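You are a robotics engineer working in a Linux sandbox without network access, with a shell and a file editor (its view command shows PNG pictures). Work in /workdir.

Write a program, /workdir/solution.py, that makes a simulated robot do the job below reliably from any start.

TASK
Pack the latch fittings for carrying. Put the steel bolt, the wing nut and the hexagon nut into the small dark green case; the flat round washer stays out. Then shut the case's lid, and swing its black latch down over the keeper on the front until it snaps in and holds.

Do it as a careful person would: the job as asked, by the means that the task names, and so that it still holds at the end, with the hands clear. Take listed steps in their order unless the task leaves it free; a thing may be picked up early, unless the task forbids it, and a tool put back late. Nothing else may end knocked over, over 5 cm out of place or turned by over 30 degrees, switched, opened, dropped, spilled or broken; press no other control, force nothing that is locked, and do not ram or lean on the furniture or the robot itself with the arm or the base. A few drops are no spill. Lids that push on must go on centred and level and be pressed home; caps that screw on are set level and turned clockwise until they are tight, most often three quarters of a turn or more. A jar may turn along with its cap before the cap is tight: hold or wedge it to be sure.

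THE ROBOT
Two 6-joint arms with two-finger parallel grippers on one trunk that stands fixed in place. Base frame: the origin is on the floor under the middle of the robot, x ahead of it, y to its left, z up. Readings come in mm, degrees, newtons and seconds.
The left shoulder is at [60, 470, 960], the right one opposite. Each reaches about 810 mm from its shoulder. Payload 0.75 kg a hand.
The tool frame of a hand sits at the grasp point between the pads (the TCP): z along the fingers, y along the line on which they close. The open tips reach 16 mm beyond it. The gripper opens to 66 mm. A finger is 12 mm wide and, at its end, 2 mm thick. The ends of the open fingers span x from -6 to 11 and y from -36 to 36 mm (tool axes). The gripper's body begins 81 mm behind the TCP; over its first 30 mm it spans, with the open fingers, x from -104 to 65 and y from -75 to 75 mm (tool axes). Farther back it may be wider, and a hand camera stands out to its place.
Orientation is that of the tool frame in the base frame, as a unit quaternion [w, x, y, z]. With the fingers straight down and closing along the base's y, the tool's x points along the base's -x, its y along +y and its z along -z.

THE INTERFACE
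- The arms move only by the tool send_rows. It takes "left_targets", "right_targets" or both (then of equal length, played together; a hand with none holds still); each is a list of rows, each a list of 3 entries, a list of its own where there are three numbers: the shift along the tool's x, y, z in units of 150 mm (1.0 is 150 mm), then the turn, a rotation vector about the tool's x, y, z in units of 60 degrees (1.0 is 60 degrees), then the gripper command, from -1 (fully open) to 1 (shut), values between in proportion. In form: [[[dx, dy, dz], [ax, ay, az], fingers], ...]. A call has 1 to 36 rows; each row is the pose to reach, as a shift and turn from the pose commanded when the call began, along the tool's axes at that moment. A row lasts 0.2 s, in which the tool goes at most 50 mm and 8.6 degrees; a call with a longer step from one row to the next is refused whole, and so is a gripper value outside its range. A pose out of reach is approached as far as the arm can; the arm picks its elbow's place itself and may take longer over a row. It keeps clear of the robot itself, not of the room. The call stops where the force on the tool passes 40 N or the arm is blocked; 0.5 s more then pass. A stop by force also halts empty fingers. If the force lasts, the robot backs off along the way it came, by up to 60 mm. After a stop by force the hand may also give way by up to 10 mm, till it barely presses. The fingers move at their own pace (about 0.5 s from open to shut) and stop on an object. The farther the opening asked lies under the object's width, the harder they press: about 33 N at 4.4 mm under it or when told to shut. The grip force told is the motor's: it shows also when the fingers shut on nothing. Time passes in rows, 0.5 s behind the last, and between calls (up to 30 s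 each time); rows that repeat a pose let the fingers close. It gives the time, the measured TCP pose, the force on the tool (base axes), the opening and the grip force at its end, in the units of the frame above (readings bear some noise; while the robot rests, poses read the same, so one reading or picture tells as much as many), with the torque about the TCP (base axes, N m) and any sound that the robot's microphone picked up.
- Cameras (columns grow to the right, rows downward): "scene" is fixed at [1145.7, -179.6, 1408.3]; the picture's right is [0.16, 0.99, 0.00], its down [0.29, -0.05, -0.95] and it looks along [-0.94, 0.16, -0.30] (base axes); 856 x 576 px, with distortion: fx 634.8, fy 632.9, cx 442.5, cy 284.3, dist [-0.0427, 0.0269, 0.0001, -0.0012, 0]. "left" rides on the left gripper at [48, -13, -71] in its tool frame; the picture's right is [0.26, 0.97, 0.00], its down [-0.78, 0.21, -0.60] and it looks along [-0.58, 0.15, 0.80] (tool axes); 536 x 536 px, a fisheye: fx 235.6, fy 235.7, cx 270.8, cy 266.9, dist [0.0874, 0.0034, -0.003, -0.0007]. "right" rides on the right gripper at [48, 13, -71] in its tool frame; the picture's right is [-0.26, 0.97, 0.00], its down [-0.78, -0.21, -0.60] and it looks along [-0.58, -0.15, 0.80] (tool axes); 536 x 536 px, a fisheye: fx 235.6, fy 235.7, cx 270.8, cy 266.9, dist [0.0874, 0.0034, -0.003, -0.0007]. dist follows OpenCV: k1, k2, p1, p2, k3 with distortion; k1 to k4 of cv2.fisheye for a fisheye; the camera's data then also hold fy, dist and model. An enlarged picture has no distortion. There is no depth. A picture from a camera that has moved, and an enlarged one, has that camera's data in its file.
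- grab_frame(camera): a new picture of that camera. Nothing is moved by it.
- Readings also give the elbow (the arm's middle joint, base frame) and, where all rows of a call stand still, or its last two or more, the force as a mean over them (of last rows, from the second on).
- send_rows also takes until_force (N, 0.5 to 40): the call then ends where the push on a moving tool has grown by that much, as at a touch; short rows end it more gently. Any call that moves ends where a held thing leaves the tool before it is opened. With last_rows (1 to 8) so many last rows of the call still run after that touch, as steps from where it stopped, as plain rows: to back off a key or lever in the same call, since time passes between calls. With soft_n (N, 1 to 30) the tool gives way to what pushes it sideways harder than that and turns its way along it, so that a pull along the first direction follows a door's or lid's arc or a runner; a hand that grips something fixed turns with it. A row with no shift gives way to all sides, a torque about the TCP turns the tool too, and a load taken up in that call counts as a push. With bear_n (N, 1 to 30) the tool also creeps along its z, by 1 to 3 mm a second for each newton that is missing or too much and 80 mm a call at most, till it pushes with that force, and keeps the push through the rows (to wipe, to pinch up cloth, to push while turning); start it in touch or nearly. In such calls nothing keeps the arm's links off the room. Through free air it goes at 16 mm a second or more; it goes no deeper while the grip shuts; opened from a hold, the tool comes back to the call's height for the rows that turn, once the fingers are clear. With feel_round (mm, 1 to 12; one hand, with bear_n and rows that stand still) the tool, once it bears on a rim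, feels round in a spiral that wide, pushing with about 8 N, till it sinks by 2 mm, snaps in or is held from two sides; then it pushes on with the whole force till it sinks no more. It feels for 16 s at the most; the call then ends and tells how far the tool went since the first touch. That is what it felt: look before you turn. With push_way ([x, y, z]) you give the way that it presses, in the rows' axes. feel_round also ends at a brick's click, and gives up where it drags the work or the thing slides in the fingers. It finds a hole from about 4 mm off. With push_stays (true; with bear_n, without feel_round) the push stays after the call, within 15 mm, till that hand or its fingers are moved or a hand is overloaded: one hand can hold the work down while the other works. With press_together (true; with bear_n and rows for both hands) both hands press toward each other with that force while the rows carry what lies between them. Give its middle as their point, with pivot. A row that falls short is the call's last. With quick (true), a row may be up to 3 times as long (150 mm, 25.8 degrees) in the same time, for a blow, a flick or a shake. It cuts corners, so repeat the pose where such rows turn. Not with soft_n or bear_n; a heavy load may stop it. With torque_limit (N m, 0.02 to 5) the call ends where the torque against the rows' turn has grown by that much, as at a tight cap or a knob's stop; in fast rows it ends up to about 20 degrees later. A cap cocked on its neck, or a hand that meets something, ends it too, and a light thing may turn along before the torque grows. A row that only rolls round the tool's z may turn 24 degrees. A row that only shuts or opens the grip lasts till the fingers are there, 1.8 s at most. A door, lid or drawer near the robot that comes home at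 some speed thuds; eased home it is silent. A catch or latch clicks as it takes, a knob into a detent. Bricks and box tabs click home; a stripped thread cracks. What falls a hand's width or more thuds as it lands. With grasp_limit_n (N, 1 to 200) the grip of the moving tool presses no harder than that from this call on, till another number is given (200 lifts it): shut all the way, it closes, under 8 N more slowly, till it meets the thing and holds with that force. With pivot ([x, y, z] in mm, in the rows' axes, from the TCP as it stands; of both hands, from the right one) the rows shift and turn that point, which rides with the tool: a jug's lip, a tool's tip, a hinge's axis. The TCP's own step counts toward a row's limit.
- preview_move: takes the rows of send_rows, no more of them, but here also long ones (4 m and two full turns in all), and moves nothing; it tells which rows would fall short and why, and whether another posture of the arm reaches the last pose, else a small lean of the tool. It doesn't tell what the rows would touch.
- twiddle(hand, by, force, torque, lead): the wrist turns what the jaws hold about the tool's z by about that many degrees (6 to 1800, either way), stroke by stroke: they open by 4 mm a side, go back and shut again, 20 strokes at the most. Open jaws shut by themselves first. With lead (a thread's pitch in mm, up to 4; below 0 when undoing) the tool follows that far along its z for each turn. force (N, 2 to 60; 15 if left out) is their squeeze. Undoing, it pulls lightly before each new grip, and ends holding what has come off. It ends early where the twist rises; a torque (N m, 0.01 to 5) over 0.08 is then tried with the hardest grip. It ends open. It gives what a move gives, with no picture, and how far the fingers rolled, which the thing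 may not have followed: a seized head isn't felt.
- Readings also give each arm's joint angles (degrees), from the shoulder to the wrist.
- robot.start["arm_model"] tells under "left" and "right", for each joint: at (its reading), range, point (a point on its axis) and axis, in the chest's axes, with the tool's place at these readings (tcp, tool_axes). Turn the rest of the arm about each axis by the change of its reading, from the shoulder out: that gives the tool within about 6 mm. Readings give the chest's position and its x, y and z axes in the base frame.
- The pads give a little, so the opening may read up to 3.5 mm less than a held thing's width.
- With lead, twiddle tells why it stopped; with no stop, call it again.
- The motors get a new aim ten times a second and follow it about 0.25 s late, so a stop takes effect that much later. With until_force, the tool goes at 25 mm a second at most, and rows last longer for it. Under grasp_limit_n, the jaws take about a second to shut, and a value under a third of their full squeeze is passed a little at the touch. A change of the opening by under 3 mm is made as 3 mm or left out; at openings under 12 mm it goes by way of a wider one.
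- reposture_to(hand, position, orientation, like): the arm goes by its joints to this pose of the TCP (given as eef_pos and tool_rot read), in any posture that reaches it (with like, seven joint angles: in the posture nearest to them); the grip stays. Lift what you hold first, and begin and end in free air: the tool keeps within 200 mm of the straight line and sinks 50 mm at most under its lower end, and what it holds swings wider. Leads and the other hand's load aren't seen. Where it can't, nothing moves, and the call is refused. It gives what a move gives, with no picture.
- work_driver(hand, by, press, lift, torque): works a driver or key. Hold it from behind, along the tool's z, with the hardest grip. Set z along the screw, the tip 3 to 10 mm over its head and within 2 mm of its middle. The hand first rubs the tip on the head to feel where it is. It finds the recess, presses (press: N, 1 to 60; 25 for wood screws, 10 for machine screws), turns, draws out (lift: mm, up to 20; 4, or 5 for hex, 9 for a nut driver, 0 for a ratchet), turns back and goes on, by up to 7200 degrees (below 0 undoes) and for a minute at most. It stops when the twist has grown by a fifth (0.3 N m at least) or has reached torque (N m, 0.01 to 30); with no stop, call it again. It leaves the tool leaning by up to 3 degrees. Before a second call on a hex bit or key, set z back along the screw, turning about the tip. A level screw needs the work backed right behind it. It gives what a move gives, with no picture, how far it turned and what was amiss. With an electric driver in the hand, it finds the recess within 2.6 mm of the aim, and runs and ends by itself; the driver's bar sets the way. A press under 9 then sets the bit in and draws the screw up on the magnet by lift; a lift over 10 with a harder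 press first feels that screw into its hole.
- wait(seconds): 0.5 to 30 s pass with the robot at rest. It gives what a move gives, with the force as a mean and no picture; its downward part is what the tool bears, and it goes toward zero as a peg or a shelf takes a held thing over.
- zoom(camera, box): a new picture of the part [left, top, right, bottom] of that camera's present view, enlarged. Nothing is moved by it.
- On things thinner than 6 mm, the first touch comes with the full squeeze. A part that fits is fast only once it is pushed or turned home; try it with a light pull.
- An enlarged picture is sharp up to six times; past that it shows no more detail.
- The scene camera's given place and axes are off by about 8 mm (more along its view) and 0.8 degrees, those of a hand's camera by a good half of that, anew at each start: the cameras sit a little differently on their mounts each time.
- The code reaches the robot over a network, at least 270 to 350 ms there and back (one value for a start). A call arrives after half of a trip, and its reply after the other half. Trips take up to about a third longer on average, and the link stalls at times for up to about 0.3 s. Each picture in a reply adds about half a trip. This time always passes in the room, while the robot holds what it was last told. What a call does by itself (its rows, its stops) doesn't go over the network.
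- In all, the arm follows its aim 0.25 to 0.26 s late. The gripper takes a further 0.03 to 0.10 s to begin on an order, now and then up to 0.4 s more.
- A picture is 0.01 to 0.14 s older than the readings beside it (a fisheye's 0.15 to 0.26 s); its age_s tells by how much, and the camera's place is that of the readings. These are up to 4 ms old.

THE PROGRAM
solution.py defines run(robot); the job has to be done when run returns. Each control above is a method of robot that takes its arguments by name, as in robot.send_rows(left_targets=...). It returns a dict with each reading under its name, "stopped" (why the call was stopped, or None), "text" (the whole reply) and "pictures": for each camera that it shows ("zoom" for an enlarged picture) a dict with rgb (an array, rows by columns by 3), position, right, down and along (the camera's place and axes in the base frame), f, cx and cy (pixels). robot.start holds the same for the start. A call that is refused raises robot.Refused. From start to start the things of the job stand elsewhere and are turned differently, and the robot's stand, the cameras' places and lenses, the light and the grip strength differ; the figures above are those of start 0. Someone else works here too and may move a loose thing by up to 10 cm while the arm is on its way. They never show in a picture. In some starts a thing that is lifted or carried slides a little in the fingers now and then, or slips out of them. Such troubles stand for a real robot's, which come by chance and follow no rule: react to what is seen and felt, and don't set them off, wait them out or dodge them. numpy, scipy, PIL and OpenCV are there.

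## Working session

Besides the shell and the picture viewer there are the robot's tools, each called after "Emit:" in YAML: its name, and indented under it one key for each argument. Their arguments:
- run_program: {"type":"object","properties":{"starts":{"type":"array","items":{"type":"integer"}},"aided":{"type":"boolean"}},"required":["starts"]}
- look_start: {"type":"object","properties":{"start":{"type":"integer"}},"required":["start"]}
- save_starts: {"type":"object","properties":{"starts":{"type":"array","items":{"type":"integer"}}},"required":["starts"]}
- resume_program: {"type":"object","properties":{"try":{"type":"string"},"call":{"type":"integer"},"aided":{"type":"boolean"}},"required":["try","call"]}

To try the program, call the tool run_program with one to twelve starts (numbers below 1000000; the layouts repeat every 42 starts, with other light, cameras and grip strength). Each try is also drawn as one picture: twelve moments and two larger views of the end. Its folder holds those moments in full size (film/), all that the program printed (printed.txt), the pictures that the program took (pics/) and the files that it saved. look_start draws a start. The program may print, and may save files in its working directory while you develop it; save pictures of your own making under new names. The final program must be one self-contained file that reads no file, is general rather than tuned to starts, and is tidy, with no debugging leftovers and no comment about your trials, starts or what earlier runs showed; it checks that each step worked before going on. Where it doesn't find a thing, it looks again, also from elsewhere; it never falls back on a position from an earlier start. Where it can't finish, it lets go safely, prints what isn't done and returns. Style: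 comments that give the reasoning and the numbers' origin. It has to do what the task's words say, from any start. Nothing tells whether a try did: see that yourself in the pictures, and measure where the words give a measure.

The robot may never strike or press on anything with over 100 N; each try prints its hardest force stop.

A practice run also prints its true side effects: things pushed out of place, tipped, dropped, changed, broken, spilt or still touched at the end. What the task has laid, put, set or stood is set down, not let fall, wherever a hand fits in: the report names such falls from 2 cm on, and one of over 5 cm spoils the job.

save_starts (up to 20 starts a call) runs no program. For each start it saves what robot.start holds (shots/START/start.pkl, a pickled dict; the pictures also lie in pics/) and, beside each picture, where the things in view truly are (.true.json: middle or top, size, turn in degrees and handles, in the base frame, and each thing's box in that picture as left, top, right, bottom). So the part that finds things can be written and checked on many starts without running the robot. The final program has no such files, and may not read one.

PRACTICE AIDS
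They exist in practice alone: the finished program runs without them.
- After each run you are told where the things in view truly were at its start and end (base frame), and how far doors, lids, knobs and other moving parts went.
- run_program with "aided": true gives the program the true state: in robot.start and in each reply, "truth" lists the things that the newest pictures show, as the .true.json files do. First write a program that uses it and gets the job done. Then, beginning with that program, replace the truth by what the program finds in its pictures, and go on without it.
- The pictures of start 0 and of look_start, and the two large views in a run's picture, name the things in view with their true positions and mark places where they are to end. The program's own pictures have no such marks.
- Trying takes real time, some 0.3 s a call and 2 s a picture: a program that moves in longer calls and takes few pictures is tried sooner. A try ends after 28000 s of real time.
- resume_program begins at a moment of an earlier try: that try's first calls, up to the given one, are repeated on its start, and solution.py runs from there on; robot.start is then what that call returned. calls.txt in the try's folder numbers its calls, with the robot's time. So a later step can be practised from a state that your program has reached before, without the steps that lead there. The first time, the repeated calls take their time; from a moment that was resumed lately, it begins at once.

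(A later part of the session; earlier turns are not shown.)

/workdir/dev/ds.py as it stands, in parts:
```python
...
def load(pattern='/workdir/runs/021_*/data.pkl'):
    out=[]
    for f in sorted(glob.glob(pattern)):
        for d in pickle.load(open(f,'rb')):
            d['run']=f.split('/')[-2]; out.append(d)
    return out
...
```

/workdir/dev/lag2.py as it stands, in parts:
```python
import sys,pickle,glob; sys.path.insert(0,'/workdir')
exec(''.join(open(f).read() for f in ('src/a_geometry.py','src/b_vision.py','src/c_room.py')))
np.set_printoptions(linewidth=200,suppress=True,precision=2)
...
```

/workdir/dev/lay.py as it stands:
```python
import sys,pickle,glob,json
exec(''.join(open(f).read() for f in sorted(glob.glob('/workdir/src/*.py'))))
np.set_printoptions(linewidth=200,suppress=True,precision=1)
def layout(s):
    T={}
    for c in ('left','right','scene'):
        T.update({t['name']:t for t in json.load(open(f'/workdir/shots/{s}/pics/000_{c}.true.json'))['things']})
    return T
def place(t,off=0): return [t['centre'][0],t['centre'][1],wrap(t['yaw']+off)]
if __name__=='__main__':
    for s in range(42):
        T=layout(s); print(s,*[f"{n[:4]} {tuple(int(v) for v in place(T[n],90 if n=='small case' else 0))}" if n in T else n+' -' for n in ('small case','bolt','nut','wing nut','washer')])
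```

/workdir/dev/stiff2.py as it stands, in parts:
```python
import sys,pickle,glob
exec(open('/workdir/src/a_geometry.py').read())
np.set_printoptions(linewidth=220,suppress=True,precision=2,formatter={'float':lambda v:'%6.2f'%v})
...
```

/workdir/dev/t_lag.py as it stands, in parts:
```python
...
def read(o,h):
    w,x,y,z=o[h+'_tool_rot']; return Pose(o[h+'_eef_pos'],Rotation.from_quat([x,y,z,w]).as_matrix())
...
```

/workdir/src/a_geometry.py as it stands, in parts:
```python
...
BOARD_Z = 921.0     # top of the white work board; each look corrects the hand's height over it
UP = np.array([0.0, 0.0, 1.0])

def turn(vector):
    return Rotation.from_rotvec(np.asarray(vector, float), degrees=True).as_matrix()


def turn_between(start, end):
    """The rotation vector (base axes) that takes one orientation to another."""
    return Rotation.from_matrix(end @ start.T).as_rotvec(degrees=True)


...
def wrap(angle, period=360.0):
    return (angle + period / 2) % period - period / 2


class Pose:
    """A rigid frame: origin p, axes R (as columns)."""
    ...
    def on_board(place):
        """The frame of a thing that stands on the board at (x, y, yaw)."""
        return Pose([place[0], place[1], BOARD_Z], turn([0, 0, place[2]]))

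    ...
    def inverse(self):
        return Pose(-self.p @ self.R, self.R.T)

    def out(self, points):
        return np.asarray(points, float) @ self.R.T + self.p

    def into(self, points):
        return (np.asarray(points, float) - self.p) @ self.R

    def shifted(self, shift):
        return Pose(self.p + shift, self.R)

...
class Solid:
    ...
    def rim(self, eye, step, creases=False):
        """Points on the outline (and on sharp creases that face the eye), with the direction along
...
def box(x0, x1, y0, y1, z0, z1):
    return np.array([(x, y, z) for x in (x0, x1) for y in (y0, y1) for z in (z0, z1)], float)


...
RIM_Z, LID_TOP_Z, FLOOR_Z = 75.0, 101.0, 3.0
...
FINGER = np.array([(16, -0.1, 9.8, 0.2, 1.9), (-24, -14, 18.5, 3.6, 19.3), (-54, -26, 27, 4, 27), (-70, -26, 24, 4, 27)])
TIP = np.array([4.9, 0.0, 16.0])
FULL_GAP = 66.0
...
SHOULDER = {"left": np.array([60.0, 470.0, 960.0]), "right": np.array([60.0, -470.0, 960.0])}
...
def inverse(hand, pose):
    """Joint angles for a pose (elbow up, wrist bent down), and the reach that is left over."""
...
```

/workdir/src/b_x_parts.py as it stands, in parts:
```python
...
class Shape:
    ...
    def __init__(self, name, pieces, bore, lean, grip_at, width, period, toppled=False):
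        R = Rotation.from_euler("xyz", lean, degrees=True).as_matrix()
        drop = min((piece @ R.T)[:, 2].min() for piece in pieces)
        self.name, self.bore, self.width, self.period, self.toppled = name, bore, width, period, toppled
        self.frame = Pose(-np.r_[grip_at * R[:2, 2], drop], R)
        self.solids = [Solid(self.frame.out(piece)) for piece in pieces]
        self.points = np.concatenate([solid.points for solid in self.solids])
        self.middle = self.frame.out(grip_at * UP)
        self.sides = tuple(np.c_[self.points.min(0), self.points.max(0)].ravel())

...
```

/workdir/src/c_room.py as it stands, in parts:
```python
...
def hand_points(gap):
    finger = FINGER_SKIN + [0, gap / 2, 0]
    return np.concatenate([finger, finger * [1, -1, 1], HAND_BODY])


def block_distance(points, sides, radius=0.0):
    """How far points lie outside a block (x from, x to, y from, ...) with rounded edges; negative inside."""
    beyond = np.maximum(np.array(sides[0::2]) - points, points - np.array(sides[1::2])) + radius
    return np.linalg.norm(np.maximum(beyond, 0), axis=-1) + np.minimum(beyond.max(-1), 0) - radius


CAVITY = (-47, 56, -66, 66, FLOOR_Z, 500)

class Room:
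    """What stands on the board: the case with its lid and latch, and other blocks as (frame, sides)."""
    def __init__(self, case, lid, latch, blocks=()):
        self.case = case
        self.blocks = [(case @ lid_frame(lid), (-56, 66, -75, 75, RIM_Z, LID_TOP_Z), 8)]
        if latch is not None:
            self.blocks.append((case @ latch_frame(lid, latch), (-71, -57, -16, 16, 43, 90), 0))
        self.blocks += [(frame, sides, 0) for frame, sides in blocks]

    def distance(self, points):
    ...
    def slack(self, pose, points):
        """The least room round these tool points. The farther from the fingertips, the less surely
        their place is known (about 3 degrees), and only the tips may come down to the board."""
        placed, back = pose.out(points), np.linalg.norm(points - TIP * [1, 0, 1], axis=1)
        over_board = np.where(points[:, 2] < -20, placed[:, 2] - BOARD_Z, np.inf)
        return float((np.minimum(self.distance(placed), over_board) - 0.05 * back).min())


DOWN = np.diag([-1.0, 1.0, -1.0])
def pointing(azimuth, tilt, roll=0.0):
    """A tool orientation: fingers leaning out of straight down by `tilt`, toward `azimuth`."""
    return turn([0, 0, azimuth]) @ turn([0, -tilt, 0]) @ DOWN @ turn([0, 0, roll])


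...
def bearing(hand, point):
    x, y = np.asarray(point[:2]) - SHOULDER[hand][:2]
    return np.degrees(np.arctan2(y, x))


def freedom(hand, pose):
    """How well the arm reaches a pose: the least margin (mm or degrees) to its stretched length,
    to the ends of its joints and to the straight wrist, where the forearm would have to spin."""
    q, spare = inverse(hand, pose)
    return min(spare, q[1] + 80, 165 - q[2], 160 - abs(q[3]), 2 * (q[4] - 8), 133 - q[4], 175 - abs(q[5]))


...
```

View /tmp/m.png

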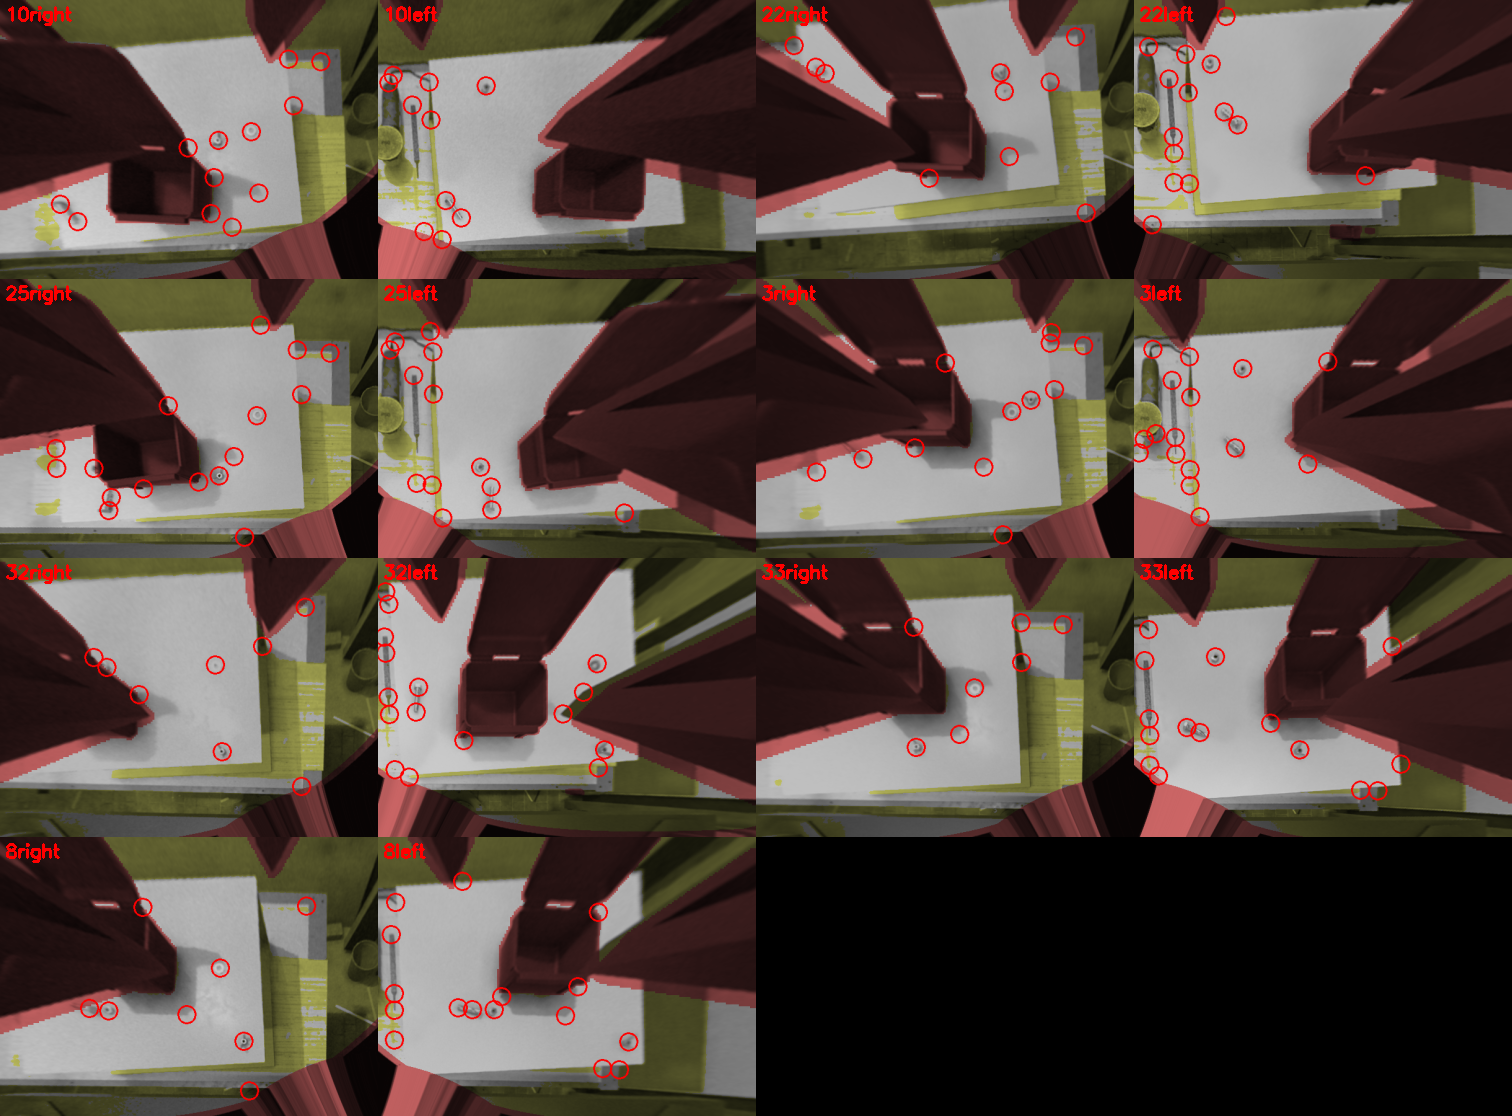

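```bash
cd /workdir && python - <<'E'
s=open('src/c_room.py').read()
s=s.replace("CAVITY = (-47, 56, -66, 66, FLOOR_Z, 500)","""CAVITY = (-47, 56, -66, 66, -100, 500)      # inside the walls; the height over the floor is planned apart
BENCH_TOOLS = (300, 800, 400, 800, 700, 1030)       # base frame: what stands on the bench left of the board""")
s=s.replace("""        self.blocks += [(frame, sides, 0) for frame, sides in blocks]
""","""        self.blocks += [(frame, sides, 0) for frame, sides in blocks] + [(Pose(np.zeros(3), np.eye(3)), BENCH_TOOLS, 0)]
""")
open('src/c_room.py','w').write(s)
s=open('src/a_geometry.py').read()
s=s.replace('''def turn(vector):
    return Rotation.from_rotvec(np.asarray(vector, float), degrees=True).as_matrix()
''','''def turn(vector):
    return cv2.Rodrigues(np.radians(np.asarray(vector, float)))[0]
''')
open('src/a_geometry.py','w').write(s)
E
cat > src/c_x_plan.py <<'E'


# ---------------------------------------------------------------------------
# Choosing poses. The arms work near their full stretch, so each pose is a compromise between
# reach, room and what suits the step. A cost under 1 is comfortable.
# ---------------------------------------------------------------------------

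def cheapest(cost, ranges, guesses=(), tries=250):
    """The values within the ranges at which the cost is least: scattered tries, then downhill from the best."""
    low, high = np.array(ranges, float).T
    tried = [*guesses, *np.random.default_rng(0).uniform(low, high, (tries, len(low)))]
    results = []
    for least, values in sorted(((cost(values), values) for values in tried), key=lambda entry: entry[0])[:3]:
        for share in (8, 8, 8, 16, 16, 32, 32, 64):
            for step in np.diag(high - low) / share:
                for other in (np.clip(values + step, low, high), np.clip(values - step, low, high)):
                    if (price := cost(other)) < least:
                        least, values = price, other
                        break
        results.append((least, values))
    return min(results, key=lambda entry: entry[0])


def strain(margin, wanted):
    """0 where a margin is as wide as wanted, 1 where nothing is left of it."""
    return max(0.0, 1 - margin / wanted) ** 2


def burden(free, slack, room_wanted=12):
    """The cost of working with so much freedom and slack. Under 40 of freedom the joints' friction
    reads as a large force, and what is believed about places may be some 6 mm off."""
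    return 4 * strain(free, 40) + 6 * strain(slack, room_wanted)


FINGERTIP = box(*FINGER[0, 1:3], -FINGER[0, 4], FINGER[0, 4], TIP[2], TIP[2])


def fingertips(gap):
    return FINGERTIP + np.sign(FINGERTIP) * [0, gap / 2, 0]


class Grasp:
    """How a hand takes a part from the board: `pose` has the shut fingertips on the board, `before`
    is 55 mm back along the fingers, and `held` is the part's frame in the tool's once it is gripped."""

    def __init__(self, hand, part, room, earlier=None):
        self.hand, self.part, self.room, self.earlier = hand, part, room, earlier
        self.opening = part.shape.width + 20
        self.points = hand_points(self.opening)
        self.cost, self.values = cheapest(self.arrange, [(-190, 190), (-50, 50), (-22, 22)],
                                          [earlier.values] if earlier else [])
        self.arrange(self.values)
        self.possible = self.free > 8 and self.slack > 2

    def arrange(self, values):
        yaw, pitch, slope = values      # of the fingers' plane, about the closing line, and of that line
        shape, (x, y, lying) = self.part.shape, self.part.place
        R = turn([0, 0, yaw]) @ turn([slope, 0, 0]) @ turn([0, pitch, 0]) @ DOWN
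        pad = R @ (TIP - [0, 0, shape.middle[2]])
        lowest = (fingertips(shape.width) @ R.T)[:, 2].min()
        self.pose = Pose([x - pad[0], y - pad[1], BOARD_Z - lowest], R)
        self.before = self.pose.shifted(-55 * R[:, 2])
        skew = wrap(yaw - lying, min(shape.period, 180))        # the pads turn the part square to them
        self.held = self.pose.inverse() @ Pose.on_board([x, y, lying + skew])
        self.free = min(freedom(self.hand, self.pose), freedom(self.hand, self.before) + 10)
        self.slack = min(self.room.slack(pose, self.points) for pose in (self.pose, self.before))
        # On a slope the upper pad must still meet the part's side.
        rise = shape.width * np.sin(np.radians(abs(slope))) / shape.middle[2]
        cost = burden(self.free, self.slack) + 0.6 * (pitch / 45) ** 2 + 2 * rise ** 2 + (skew / 25) ** 2
        if self.earlier:
            cost += np.linalg.norm(turn_between(self.earlier.pose.R, R)) / 30
        return cost


class Placing:
    """How a held part is set down in the case: `pose` and `entry`, over the rim, are in the case's frame."""

    def __init__(self, grasp, room):
        self.hand, self.room, self.grasp = grasp.hand, room, grasp
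        self.load = grasp.held.out(grasp.part.shape.points)
        self.opening = grasp.part.shape.width + 9
        self.points = np.concatenate([hand_points(self.opening), self.load])
        self.heading = bearing(self.hand, room.case.p) - turn_between(np.eye(3), room.case.R)[2]
        self.cost, values = cheapest(self.arrange, [(-35, 40), (-52, 52), (-50, 50), (0, 45), (-180, 180), (3, 35)], tries=400)
        self.arrange(values)
        self.possible = self.free > 8 and self.slack > 3 and self.fall < 38

    def arrange(self, values):
        x, y, swing, tilt, roll, over_floor = values
        R = pointing(self.heading + swing, tilt, roll)
        lowest = (np.r_[self.load, fingertips(self.opening)] @ R.T)[:, 2].min()
        self.pose = Pose([*((x, y) - (R @ TIP)[:2]), FLOOR_Z + over_floor - lowest], R)
        way_out = UP - R[:, 2]      # halfway between straight up and back along the fingers
        self.entry = self.pose.shifted(way_out / way_out[2] * (RIM_Z + 20 - FLOOR_Z - over_floor))
        self.rest = self.pose @ self.grasp.held
        middle = self.grasp.part.shape.middle
        self.fall = self.rest.out(middle)[2] - middle[2] - FLOOR_Z
        pose, entry = self.room.case @ self.pose, self.room.case @ self.entry
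        self.free = min(freedom(self.hand, pose), freedom(self.hand, entry) + 22)
        self.slack = min(self.room.slack(pose.shifted(share * (entry.p - pose.p)), self.points) for share in (0, 0.7))
        return burden(self.free, self.slack) + 0.8 * (self.fall / 16) ** 3 + self.fall / 60


class Viewpoint:
    """A pose from which a hand's camera has some points in clear view, just beside its fingers."""

    def __init__(self, hand, mount, targets, room):
        self.hand, self.mount, self.targets, self.room = hand, mount, np.array(targets, float), room
        self.points = hand_points(FULL_GAP)
        self.cost, values = cheapest(self.arrange, [(-120, 120), (0, 65), (-90, 90), (170, 420)])
        self.arrange(values)
        self.possible = self.free > 5 and self.slack > 15

    def arrange(self, values):
        swing, tilt, roll, distance = values
        middle = self.targets.mean(0)
        R = pointing(bearing(self.hand, middle) + swing, tilt, roll)
        eye = middle - distance * R[:, 2]
        self.pose = Pose(eye - R @ self.mount.p, R)
        rays = self.targets + np.linspace(0.08, 1, 24)[:, None, None] * (eye - self.targets)
        in_view = np.mean([strain(room, 8) for room in self.room.distance(rays).min(0)])
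        self.free, self.slack = freedom(self.hand, self.pose), self.room.slack(self.pose, self.points)
        return burden(self.free + 15, self.slack, 40) + 2 * in_view + (distance / 400) ** 2 + (tilt / 90) ** 2
E
cat > dev/t_plan.py <<'E'
exec(open('/workdir/dev/lay.py').read().split("if __name__")[0])
import time
class P:
    def __init__(s,shape,place): s.shape=shape; s.place=np.array(place,float); s.name=shape.name; s.block=(Pose.on_board(place),shape.sides)
SH={'bolt':SHAPES[0],'wing nut':SHAPES[1],'nut':SHAPES[3],'washer':SHAPES[5]}
def world(s):
    T=layout(s); case=Pose.on_board(place(T['small case'],90)); case=case.shifted(case.R[:,0]*0)
    return case,{n:P(SH[n],place(T[n])) for n in SH if n in T}
if __name__=='__main__':
  for s in map(int,sys.argv[1:]):
    case,loose=world(s); packed=[]; out=[]; t=time.time()
    for n in ('bolt','wing nut','nut'):
        p=loose.pop(n); room=Room(case,105,80,[q.block for q in loose.values()]+packed); opts=[]
        for h in ('left','right'):
            g=Grasp(h,p,room)
            if g.possible: pl=Placing(g,room); opts.append((g.cost+pl.cost,g,pl))
        if not opts: out.append(n[:4]+' NONE'); continue
        c,g,pl=min(opts,key=lambda e:e[0]); packed.append((case@pl.rest,p.shape.sides))
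        out.append(f"{n[:4]} {g.hand[0]} {g.cost:.1f} f{g.free:.0f} s{g.slack:.0f} p{g.values[1]:.0f}/{g.values[2]:.0f} > {pl.cost:.1f} f{pl.free:.0f} s{pl.slack:.0f} d{pl.fall:.0f}{'' if pl.possible else ' NO'}")
    print(s,' | '.join(out),f'{time.time()-t:.0f}s',flush=True)
E
export OMP_NUM_THREADS=1 OPENBLAS_NUM_THREADS=1; (timeout 570 python dev/t_plan.py $(seq 0 20) > /tmp/p1 &) ; timeout 570 python dev/t_plan.py $(seq 21 41) >/tmp/p2; sleep 5; cat /tmp/p1 /tmp/p2
```

```text
0 bolt l 0.0 f54 s34 p-1/0 > 0.7 f51 s9 d11 | wing l 0.2 f36 s13 p18/-0 > 2.6 f41 s8 d20 | nut l 0.0 f60 s13 p6/0 > 5.1 f55 s5 d24 21s
1 bolt l 0.0 f63 s24 p-0/0 > 1.9 f29 s9 d17 | wing r 0.1 f37 s27 p20/0 > 15.7 f59 s-7 d10 NO | nut l 0.0 f57 s19 p-0/-0 > 5.9 f26 s5 d24 20s
2 bolt l 0.0 f59 s13 p0/0 > 1.2 f32 s10 d15 | wing l 3.9 f12 s9 p-44/15 > 3.0 f26 s8 d19 | nut l 0.4 f37 s23 p-33/1 > 6.6 f57 s2 d22 NO 23s
3 bolt l 0.0 f56 s34 p1/0 > 11.5 f4 s1 d25 NO | wing r 0.0 f51 s22 p0/-0 > 6.0 f14 s4 d20 | nut l 0.2 f42 s27 p-27/0 > 13.9 f32 s-6 d8 NO 22s
4 bolt l 0.0 f59 s34 p-1/0 > 3.4 f19 s7 d18 | wing r 0.0 f64 s34 p-0/-0 > 8.5 f41 s5 d31 | nut l 0.2 f43 s12 p15/0 > 7.9 f9 s5 d25 20s
5 bolt l 0.0 f50 s30 p-1/-0 > 3.5 f18 s7 d18 | wing r 0.0 f61 s14 p-1/-0 > 8.5 f41 s5 d31 | nut l 0.1 f39 s31 p-15/-0 > 8.0 f11 s5 d26 28s
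6 bolt l 0.0 f68 s13 p-6/-1 > 0.7 f31 s10 d9 | wing l 2.1 f19 s10 p-47/-0 > 2.4 f33 s8 d19 | nut l 0.0 f64 s19 p-0/-0 > 8.4 f40 s5 d31 27s
7 bolt l 0.0 f51 s13 p1/0 > 1.4 f31 s8 d11 | wing r 0.0 f49 s21 p0/-0 > 5.4 f37 s5 d24 | nut l 0.0 f61 s34 p0/-0 > 8.8 f38 s5 d31 17s
8 bolt l 0.0 f61 s15 p1/-0 > 2.6 f27 s8 d18 | wing l 2.1 f29 s11 p-46/-6 > 5.0 f16 s7 d22 | nut l 0.1 f60 s12 p14/0 > 10.3 f43 s3 d32 NO 22s
9 bolt l 0.0 f51 s12 p-2/-4 > 0.8 f46 s9 d10 | wing l 0.7 f35 s10 p-32/7 > 4.9 f52 s5 d23 | nut l 0.0 f66 s12 p-8/0 > 7.3 f48 s4 d27 20s
10 bolt l 0.0 f56 s34 p-0/0 > 2.3 f22 s9 d17 | wing r 0.8 f36 s12 p31/9 > 3.6 f50 s7 d22 | nut l 0.2 f38 s26 p-28/-0 > 10.9 f29 s3 d32 NO 18s
11 bolt l 0.0 f61 s19 p-0/0 > 1.1 f32 s10 d15 | wing r 0.0 f40 s32 p-11/0 > 15.7 f63 s-7 d10 NO | nut l 0.0 f61 s15 p6/0 > 5.8 f46 s2 d19 NO 16s
12 bolt l 0.0 f62 s34 p-0/0 > 5.9 f19 s4 d22 | wing r 0.3 f49 s13 p33/0 > 5.9 f16 s4 d20 | nut l 0.1 f40 s18 p-16/-0 > 9.5 f28 s0 d25 NO 19s
13 bolt r 0.1 f38 s28 p8/8 > 0.8 f37 s9 d9 | wing r 0.0 f40 s33 p3/-0 > 4.5 f31 s5 d21 | nut r 0.1 f40 s29 p-20/-0 > 5.5 f42 s2 d19 NO 23s
14 bolt l 0.0 f63 s24 p1/-0 > 1.1 f29 s9 d10 | wing l 4.7 f28 s14 p35/-5 > 2.5 f26 s8 d18 | nut l 0.0 f51 s34 p-0/-0 > 6.0 f35 s4 d25 18s
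15 bolt l 0.0 f57 s34 p-1/0 > 7.6 f18 s3 d23 NO | wing r 0.0 f62 s34 p1/0 > 10.0 f28 s2 d29 NO | nut l 0.0 f56 s19 p-0/-0 > 14.1 f66 s-6 d13 NO 16s
16 bolt l 0.0 f54 s34 p-0/0 > 0.8 f44 s10 d13 | wing r 0.0 f50 s31 p-1/0 > 7.1 f68 s3 d26 | nut l 0.1 f42 s31 p-14/-0 > 7.0 f60 s3 d26 16s
17 bolt l 0.0 f58 s34 p-0/0 > 0.8 f44 s9 d10 | wing r 0.3 f57 s12 p-9/8 > 7.3 f12 s4 d24 | nut l 0.1 f44 s13 p14/-0 > 5.2 f42 s5 d24 15s
18 bolt l 0.0 f59 s25 p0/-0 > 2.8 f18 s7 d13 | wing r 0.0 f59 s34 p0/-0 > 8.9 f15 s5 d30 | nut l 0.0 f52 s28 p0/-0 > 9.4 f30 s-0 d23 NO 15s
19 bolt r 2.3 f21 s9 p-45/-16 > 4.5 f31 s12 d27 | wing r 0.0 f55 s18 p0/0 > 6.3 f67 s3 d23 NO | nut l 0.3 f40 s25 p-30/0 > 13.5 f42 s-6 d9 NO 22s
21 bolt r 1.4 f31 s11 p30/-22 > 3.3 f23 s8 d21 | wing r 0.0 f61 s34 p-0/-0 > 7.4 f41 s2 d25 NO | nut l 0.1 f39 s29 p-21/-0 > 14.6 f37 s-6 d16 NO 23s
22 bolt l 0.1 f40 s29 p6/6 > 14.5 f23 s-6 d7 NO | wing r 3.1 f30 s13 p-37/-18 > 0.8 f41 s11 d13 | nut l 0.4 f37 s21 p-37/-1 > 14.6 f41 s-6 d17 NO 16s
23 bolt l 0.0 f51 s34 p1/0 > 0.9 f34 s9 d10 | wing r 0.2 f68 s11 p-19/3 > 9.5 f13 s2 d26 NO | nut l 0.2 f63 s14 p22/0 > 6.7 f51 s6 d29 19s
24 bolt l 0.0 f51 s33 p-1/-0 > 2.1 f27 s7 d14 | wing l 7.6 f12 s9 p34/22 > 3.8 f28 s5 d18 | nut l 0.1 f43 s12 p-14/0 > 11.3 f43 s3 d34 22s
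25 bolt l 0.0 f46 s12 p5/2 > 1.7 f35 s10 d18 | wing r 0.5 f63 s12 p-27/-7 > 6.2 f69 s3 d23 | nut l 0.0 f61 s16 p-0/-0 > 5.5 f55 s3 d21 NO 23s
26 bolt l 0.0 f61 s12 p1/4 > 3.0 f22 s8 d18 | wing l 6.7 f10 s6 p35/22 > 5.1 f10 s7 d19 | nut l 0.0 f59 s34 p-1/0 > 10.8 f36 s0 d28 NO 26s
27 bolt l 0.0 f63 s16 p-0/0 > 0.9 f31 s9 d11 | wing r 0.5 f81 s11 p-22/7 > 8.7 f9 s5 d26 | nut l 0.2 f37 s24 p27/0 > 3.9 f32 s5 d19 17s
28 bolt l 0.0 f63 s13 p3/2 > 0.8 f33 s9 d11 | wing r 0.1 f42 s25 p-16/-0 > 8.7 f6 s4 d24 NO | nut l 0.0 f60 s17 p1/0 > 5.5 f23 s6 d24 20s
29 bolt l 0.0 f59 s13 p-0/-0 > 0.9 f31 s9 d11 | wing r 0.2 f54 s12 p-18/-4 > 8.6 f5 s5 d25 NO | nut l 0.0 f62 s34 p0/-0 > 8.9 f38 s5 d31 18s
30 bolt l 0.7 f78 s12 p-15/-17 > 1.1 f33 s10 d15 | wing l 1.7 f35 s11 p-6/19 > 3.6 f38 s3 d12 | nut l 0.1 f58 s12 p14/-0 > 5.7 f40 s1 d8 NO 18s
31 bolt l 0.0 f57 s14 p-0/0 > 0.9 f35 s9 d10 | wing l 5.1 f15 s8 p-43/18 > 2.1 f39 s7 d15 | nut l 0.7 f60 s13 p36/3 > 6.0 f44 s6 d27 21s
32 bolt l 3.2 f22 s5 p-10/-2 > 0.7 f38 s9 d10 | wing l 3.5 f29 s12 p34/17 > 2.6 f36 s7 d18 | nut NONE 17s
33 bolt l 0.0 f63 s34 p-0/0 > 4.7 f14 s5 d15 | wing l 0.0 f43 s12 p6/0 > 7.7 f17 s5 d27 | nut l 0.1 f42 s28 p-15/-0 > 10.5 f27 s3 d32 NO 22s
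34 bolt l 0.0 f42 s34 p-2/-0 > 4.8 f13 s7 d21 | wing r 0.0 f56 s25 p-1/0 > 8.6 f14 s1 d19 NO | nut l 0.3 f36 s14 p29/0 > 7.9 f21 s3 d26 17s
35 bolt l 0.0 f53 s19 p0/0 > 0.9 f31 s9 d11 | wing r 0.2 f38 s26 p20/3 > 9.1 f9 s5 d27 | nut l 0.2 f39 s23 p-25/-0 > 4.0 f31 s5 d20 16s
36 bolt l 0.0 f49 s12 p-0/2 > 3.3 f20 s7 d18 | wing l 0.1 f39 s30 p-17/0 > 6.0 f14 s3 d15 | nut l 0.0 f61 s13 p4/0 > 6.6 f22 s4 d24 18s
37 bolt l 0.0 f56 s34 p-0/0 > 6.7 f10 s3 d16 | wing r 0.0 f64 s34 p-0/-0 > 4.8 f27 s4 d19 | nut l 0.3 f39 s24 p-33/-0 > 9.8 f12 s2 d26 NO 17s
38 bolt l 0.0 f60 s31 p-0/0 > 1.5 f29 s10 d16 | wing l 4.7 f20 s10 p-46/-10 > 4.2 f20 s8 d22 | nut l 0.0 f62 s19 p-0/0 > 10.5 f33 s2 d30 NO 18s
39 bolt r 0.3 f38 s14 p-27/-5 > 0.8 f39 s11 d14 | wing r 0.0 f52 s34 p-1/0 > 4.1 f36 s5 d21 | nut l 0.0 f43 s32 p-8/0 > 13.9 f52 s-6 d13 NO 19s
40 bolt l 0.0 f55 s13 p2/0 > 1.6 f27 s10 d15 | wing r 0.0 f51 s34 p-1/-0 > 9.8 f7 s3 d26 NO | nut l 0.1 f39 s31 p-15/1 > 5.4 f21 s4 d20 15s
41 bolt l 0.0 f54 s15 p1/-0 > 6.4 f10 s3 d16 | wing r 0.8 f61 s12 p18/-9 > 4.0 f43 s4 d18 | nut r 1.0 f29 s12 p-46/-0 > 7.2 f44 s2 d24 NO 20s
```

```bash
cd /workdir && python - <<'E'
s=open('src/c_x_plan.py').read()
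s=s.replace("def __init__(self, grasp, room):\n        self.hand, self.room, self.grasp = grasp.hand, room, grasp","def __init__(self, grasp, room, packed):\n        self.hand, self.room, self.grasp, self.packed = grasp.hand, room, grasp, packed")
s=s.replace("        self.heading = bearing","        self.low_points = self.points[self.points[:, 2] > -10]\n        self.heading = bearing")
s=s.replace("""        return burden(self.free, self.slack) + 0.8 * (self.fall / 16) ** 3 + self.fall / 60""","""        # Brushing what is already packed does no harm, but the part should come to lie beside it.
        self.apart = min((block_distance(frame.into(self.pose.out(self.low_points)), sides).min()
                          for frame, sides in self.packed), default=99)
        return (burden(self.free, self.slack, 7) + 0.7 * strain(self.apart, 5)
                + 0.8 * (self.fall / 16) ** 3 + self.fall / 60)""")
s=s.replace("self.free > 8 and self.slack > 3 and self.fall < 38","self.free > 8 and self.slack > 1 and self.fall < 38")
open('src/c_x_plan.py','w').write(s)
s=open('src/b_x_parts.py').read()
s=s.replace("""        self.points = np.concatenate([solid.points for solid in self.solids])
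""","""        self.points = np.concatenate([np.r_[solid.points, solid.rim(1000 * UP, 6)[0]] for solid in self.solids])
""")
open('src/b_x_parts.py','w').write(s)
s=open('dev/t_plan.py').read()
s=s.replace("('bolt','wing nut','nut'):","('wing nut','nut','bolt'):").replace("loose.values()]+packed)","loose.values()])").replace("Placing(g,room)","Placing(g,room,packed)").replace("(case@pl.rest,p.shape.sides)","(Pose([*pl.rest.out(p.shape.middle)[:2],3],turn([0,0,bearing('left',pl.rest.R[:,0]+SHOULDER['left'])])),p.shape.sides)").replace("d{pl.fall:.0f}","d{pl.fall:.0f} a{pl.apart:.0f}").replace(" p{g.values[1]:.0f}/{g.values[2]:.0f}","")
open('dev/t_plan.py','w').write(s)
E
export OMP_NUM_THREADS=1 OPENBLAS_NUM_THREADS=1; timeout 570 python dev/t_plan.py $(seq 0 20) > /tmp/p1 & timeout 570 python dev/t_plan.py $(seq 21 41) >/tmp/p2; wait; cat /tmp/p1 /tmp/p2
```

```text
0 wing l 0.2 f36 s13 > 0.3 f44 s7 d9 a99 | nut l 0.0 f60 s13 > 0.8 f50 s6 d14 a4 | bolt l 0.0 f54 s34 > 0.4 f37 s7 d9 a4 17s
1 wing r 0.1 f37 s27 > 13.4 f-16 s4 d28 a99 NO | nut l 0.0 f57 s19 > 2.6 f29 s6 d19 a1 | bolt l 0.0 f63 s34 > 2.3 f37 s7 d21 a3 15s
2 wing l 3.9 f12 s9 > 0.4 f35 s7 d9 a99 | nut l 0.4 f37 s23 > 1.3 f32 s6 d16 a3 | bolt l 0.0 f59 s13 > 1.4 f29 s6 d16 a4 18s
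3 wing r 0.0 f51 s22 > 1.5 f27 s6 d15 a99 | nut l 0.2 f42 s27 > 11.2 f-8 s4 d26 a21 NO | bolt l 0.0 f56 s34 > 11.5 f-1 s4 d30 a15 NO 17s
4 wing r 0.0 f64 s34 > 2.1 f21 s5 d15 a99 | nut l 0.2 f43 s12 > 2.5 f26 s5 d18 a3 | bolt l 0.0 f59 s34 > 2.6 f18 s5 d14 a6 17s
5 wing r 0.0 f61 s14 > 2.2 f21 s6 d16 a99 | nut l 0.1 f39 s31 > 2.8 f28 s5 d20 a3 | bolt l 0.0 f50 s30 > 2.5 f24 s5 d18 a3 20s
6 wing l 2.1 f19 s10 > 0.3 f36 s7 d8 a99 | nut l 0.2 f62 s12 > 1.1 f38 s7 d16 a3 | bolt l 0.0 f68 s13 > 0.9 f36 s7 d14 a5 25s
7 wing r 0.0 f49 s21 > 1.6 f27 s6 d16 a99 | nut l 0.0 f61 s34 > 2.0 f39 s7 d18 a1 | bolt l 0.0 f51 s13 > 0.6 f38 s6 d12 a4 15s
8 wing l 2.1 f29 s11 > 1.4 f28 s6 d15 a99 | nut l 1.0 f61 s10 > 2.1 f30 s6 d20 a4 | bolt l 0.0 f61 s15 > 2.0 f34 s7 d18 a1 20s
9 wing l 0.7 f35 s10 > 0.2 f48 s8 d7 a99 | nut l 0.7 f39 s13 > 1.1 f52 s7 d16 a5 | bolt l 0.0 f51 s12 > 0.6 f44 s7 d11 a3 17s
10 wing r 0.8 f36 s12 > 0.2 f47 s8 d6 a99 | nut l 0.2 f38 s26 > 1.7 f33 s6 d18 a4 | bolt l 0.0 f56 s34 > 2.3 f35 s7 d19 a1 17s
11 wing r 0.0 f40 s32 > 12.3 f-0 s3 d31 a99 NO | nut l 0.0 f61 s15 > 1.3 f48 s6 d16 a3 | bolt l 0.0 f61 s19 > 1.3 f34 s6 d16 a4 16s
12 wing r 0.3 f49 s13 > 0.7 f37 s7 d13 a99 | nut l 0.1 f40 s18 > 5.3 f11 s5 d21 a0 | bolt l 0.0 f62 s34 > 5.5 f12 s5 d24 a6 21s
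13 wing r 0.0 f40 s33 > 0.2 f37 s7 d7 a99 | nut r 0.1 f40 s29 > 0.8 f37 s6 d12 a3 | bolt r 0.1 f38 s28 > 0.5 f35 s7 d10 a4 23s
14 wing l 4.7 f28 s14 > 0.3 f35 s7 d9 a99 | nut l 0.0 f51 s34 > 1.0 f36 s6 d15 a5 | bolt l 0.0 f63 s24 > 1.0 f28 s6 d12 a4 21s
15 wing r 0.0 f62 s34 > 3.1 f19 s5 d19 a99 | nut l 0.0 f56 s19 > 6.7 f3 s5 d21 a1 NO | bolt l 0.0 f57 s34 > 5.3 f20 s5 d26 a6 21s
16 wing r 0.0 f50 s31 > 0.6 f36 s6 d12 a99 | nut l 0.1 f42 s31 > 1.8 f47 s7 d18 a1 | bolt l 0.0 f54 s34 > 0.6 f37 s7 d12 a5 18s
17 wing r 0.3 f57 s12 > 5.7 f13 s3 d21 a99 | nut l 0.1 f44 s13 > 1.0 f37 s7 d14 a2 | bolt l 0.0 f58 s34 > 1.2 f40 s6 d16 a4 16s
18 wing r 0.0 f59 s34 > 6.3 f9 s5 d25 a99 | nut l 0.0 f52 s19 > 2.4 f31 s6 d20 a3 | bolt l 0.0 f59 s34 > 1.8 f27 s5 d14 a2 20s
19 wing r 0.0 f55 s18 > 0.4 f41 s6 d10 a99 | nut l 0.3 f40 s25 > 13.5 f-19 s4 d24 a4 NO | bolt r 2.3 f21 s9 > 3.4 f43 s5 d23 a16 22s
20 wing r 0.0 f51 s34 > 1.8 f23 s6 d15 a99 | nut l 0.3 f52 s14 > 4.9 f15 s5 d24 a3 | bolt l 0.0 f63 s34 > 6.2 f17 s2 d19 a7 16s
21 wing r 0.0 f61 s34 > 2.2 f20 s6 d15 a99 | nut l 0.1 f39 s29 > 21.8 f36 s-6 d17 a32 NO | bolt r 1.4 f31 s11 > 2.5 f31 s6 d20 a2 17s
22 wing r 3.1 f30 s13 > 0.3 f39 s7 d9 a99 | nut l 0.4 f37 s12 > 19.8 f-16 s2 d35 a25 NO | bolt l 0.1 f40 s29 > 14.2 f-12 s2 d29 a10 NO 15s
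23 wing r 0.2 f68 s11 > 4.9 f11 s5 d21 a99 | nut l 0.2 f63 s14 > 0.6 f37 s6 d12 a5 | bolt l 0.0 f51 s34 > 0.9 f48 s6 d13 a3 17s
24 wing l 7.6 f12 s9 > 0.6 f34 s6 d11 a99 | nut l 0.1 f43 s12 > 2.6 f35 s6 d21 a1 | bolt l 0.0 f51 s34 > 2.8 f37 s6 d22 a5 18s
25 wing r 0.5 f63 s12 > 0.4 f39 s6 d10 a99 | nut l 0.0 f61 s16 > 2.1 f33 s7 d20 a7 | bolt l 0.0 f46 s12 > 1.3 f35 s6 d16 a3 20s
26 wing l 6.7 f10 s6 > 1.4 f25 s6 d12 a99 | nut l 0.0 f59 s34 > 2.6 f27 s6 d21 a5 | bolt l 0.0 f61 s12 > 2.6 f33 s6 d19 a0 19s
27 wing r 0.5 f81 s11 > 7.2 f9 s5 d26 a99 | nut l 0.2 f38 s17 > 0.4 f36 s6 d9 a5 | bolt l 0.0 f63 s16 > 0.6 f39 s7 d11 a3 16s
28 wing r 0.1 f42 s25 > 7.2 f5 s4 d24 a99 NO | nut l 0.0 f60 s17 > 0.6 f39 s7 d13 a5 | bolt l 0.0 f63 s13 > 0.5 f38 s7 d11 a4 18s
29 wing r 0.2 f54 s12 > 6.9 f5 s4 d23 a99 NO | nut l 0.0 f62 s34 > 0.6 f39 s7 d13 a5 | bolt l 0.0 f59 s13 > 0.6 f38 s7 d11 a3 17s
30 wing l 1.7 f35 s11 > 0.4 f34 s7 d9 a99 | nut l 0.1 f59 s12 > 0.9 f35 s7 d14 a4 | bolt l 0.7 f78 s12 > 1.6 f33 s7 d18 a4 18s
31 wing r 0.0 f62 s18 > 1.6 f25 s6 d15 a99 | nut l 0.7 f60 s13 > 1.7 f44 s7 d17 a1 | bolt l 0.0 f57 s14 > 0.9 f53 s5 d12 a3 26s
32 wing l 3.5 f29 s12 > 0.2 f43 s7 d7 a99 | nut NONE | bolt l 3.2 f22 s5 > 0.6 f36 s7 d12 a4 16s
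33 wing l 0.0 f43 s12 > 3.6 f12 s5 d17 a99 | nut l 0.1 f42 s28 > 4.6 f15 s6 d21 a-1 | bolt l 0.0 f63 s34 > 4.0 f18 s7 d21 a0 18s
34 wing r 0.0 f56 s25 > 3.9 f10 s5 d16 a99 | nut l 0.3 f36 s14 > 3.3 f25 s5 d21 a3 | bolt l 0.0 f42 s34 > 3.3 f23 s5 d21 a3 15s
35 wing r 0.2 f38 s26 > 7.0 f13 s4 d26 a99 | nut l 0.2 f39 s23 > 1.7 f39 s7 d19 a3 | bolt l 0.0 f53 s19 > 1.5 f35 s6 d16 a2 17s
36 wing l 0.1 f39 s30 > 1.7 f26 s6 d16 a99 | nut l 0.0 f59 s11 > 3.0 f30 s6 d22 a2 | bolt l 0.0 f49 s12 > 2.4 f24 s5 d15 a1 18s
37 wing r 0.0 f64 s34 > 0.7 f38 s7 d13 a99 | nut l 0.3 f39 s24 > 6.7 f-0 s5 d19 a0 NO | bolt l 0.0 f56 s34 > 5.3 f7 s4 d17 a3 NO 16s
38 wing l 4.7 f20 s10 > 0.7 f33 s6 d11 a99 | nut l 0.0 f62 s19 > 2.9 f16 s6 d17 a3 | bolt l 0.0 f60 s31 > 1.8 f32 s7 d17 a1 18s
39 wing r 0.0 f52 s34 > 0.1 f39 s7 d6 a99 | nut l 0.0 f43 s32 > 7.5 f17 s3 d27 a10 | bolt r 0.3 f38 s14 > 0.6 f37 s7 d12 a4 20s
40 wing r 0.0 f51 s34 > 7.2 f10 s4 d26 a99 | nut l 0.1 f39 s31 > 2.4 f38 s7 d19 a-0 | bolt l 0.0 f55 s13 > 2.2 f38 s7 d20 a2 19s
41 wing r 0.8 f61 s12 > 0.3 f47 s7 d8 a99 | nut r 1.0 f29 s12 > 1.8 f42 s7 d18 a1 | bolt l 0.0 f54 s34 > 4.9 f14 s4 d19 a1 20s
```

```bash
cd /workdir && cat > /tmp/t.py <<'E'
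exec(open('/workdir/dev/t_plan.py').read().split("if __name__=='__main__':\n  for")[0])
case,loose=world(32); p=loose.pop('nut'); print(case.into([*p.place[:2],921]))
room=Room(case,105,80,[q.block for q in loose.values()])
g=Grasp('left',p,room); print(g.cost,g.values,g.free,g.slack)
res=[]
for yaw in range(-180,180,5):
  for pitch in range(-55,56,5):
    for slope in (-20,-10,0,10,20):
        c=g.arrange([yaw,pitch,slope]); 
        if g.free>0: res.append((g.slack,g.free,yaw,pitch,slope,c))
for r in sorted(res,reverse=True)[:8]: print(np.array(r))
E
python /tmp/t.py; grep -A12 '"nut"' shots/32/pics/000_scene.true.json | head -0; python -c "
import json
for t in json.load(open('/workdir/shots/32/pics/000_scene.true.json'))['things']: print(t)" | head -8
```

```text
[116.   8.   0.]
30.76768311310731 [80.4 46.9  0.9] 56.39348354273784 -14.603651846636918
[-9.6 12.  65.  45.   0.  22.9]
[-10.9  28.1  70.   45.    0.   24.3]
[ -11.4    5.6 -110.   -55.   -10.    29.4]
[ -12.6   23.7 -105.   -55.   -10.    29.2]
[-12.8  10.6  65.   40.    0.   29.3]
[-13.3  69.6 -10.  -55.   20.   33. ]
[-13.3  50.7  10.  -55.  -20.   34.3]
[-13.8  42.8  75.   45.    0.   29.3]
{'name': 'bolt', 'centre': [466.0, 311.0, 930.0], 'size': [58.0, 20.0, 17.0], 'yaw': 174.0, 'tilt': 0, 'foot_top_z': [921.0, 938.0], 'box': [659, 384, 682, 404]}
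{'name': 'small case', 'centre': [429.0, 144.0, 958.0], 'size': [150.0, 130.0, 75.0], 'yaw': -90.0, 'tilt': 0, 'foot_top_z': [921.0, 996.0], 'box': [526, 348, 632, 424]}
{'name': 'wing nut', 'centre': [350.0, -129.0, 931.0], 'size': [38.0, 12.0, 19.0], 'yaw': -157.0, 'tilt': 0, 'foot_top_z': [921.0, 940.0], 'box': [406, 394, 420, 410]}
{'name': 'nut', 'centre': [545.0, 152.0, 925.0], 'size': [19.0, 16.0, 8.0], 'yaw': -140.0, 'tilt': 0, 'foot_top_z': [921.0, 929.0], 'box': [608, 429, 621, 439]}
{'name': 'small case lid', 'centre': [532.0, 145.0, 1054.0], 'handles': [[541.0, 95.0, 1112.0]], 'moves': 'turns', 'axis': [-0.01, 1.0, 0.0], 'pivot': [498.0, 144.0, 997.0], 'now': 105.0, 'shut_open': [0.0, 105.0], 'box': [560, 318, 657, 391]}
{'name': 'small case latch', 'centre': [550.0, 145.0, 1139.0], 'handles': [[554.0, 145.0, 1156.0]], 'moves': 'turns', 'axis': [-0.01, 1.0, 0.0], 'pivot': [541.0, 145.0, 1120.0], 'now': 80.0, 'shut_open': [0.0, 80.0], 'box': [612, 301, 635, 330]}
{'name': 'glue spreader', 'centre': [625.0, 655.0, 1021.0], 'size': [132.0, 50.0, 1.0], 'yaw': -65.0, 'tilt': 0, 'foot_top_z': [1020.0, 1021.0], 'box': [874, 350, 887, 367]}
{'name': 'used sanding disc', 'centre': [585.0, 505.0, 851.0], 'size': [100.0, 100.0, 1.0], 'yaw': -90.0, 'tilt': 0, 'foot_top_z': [851.0, 852.0], 'box': [767, 428, 828, 462]}
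```

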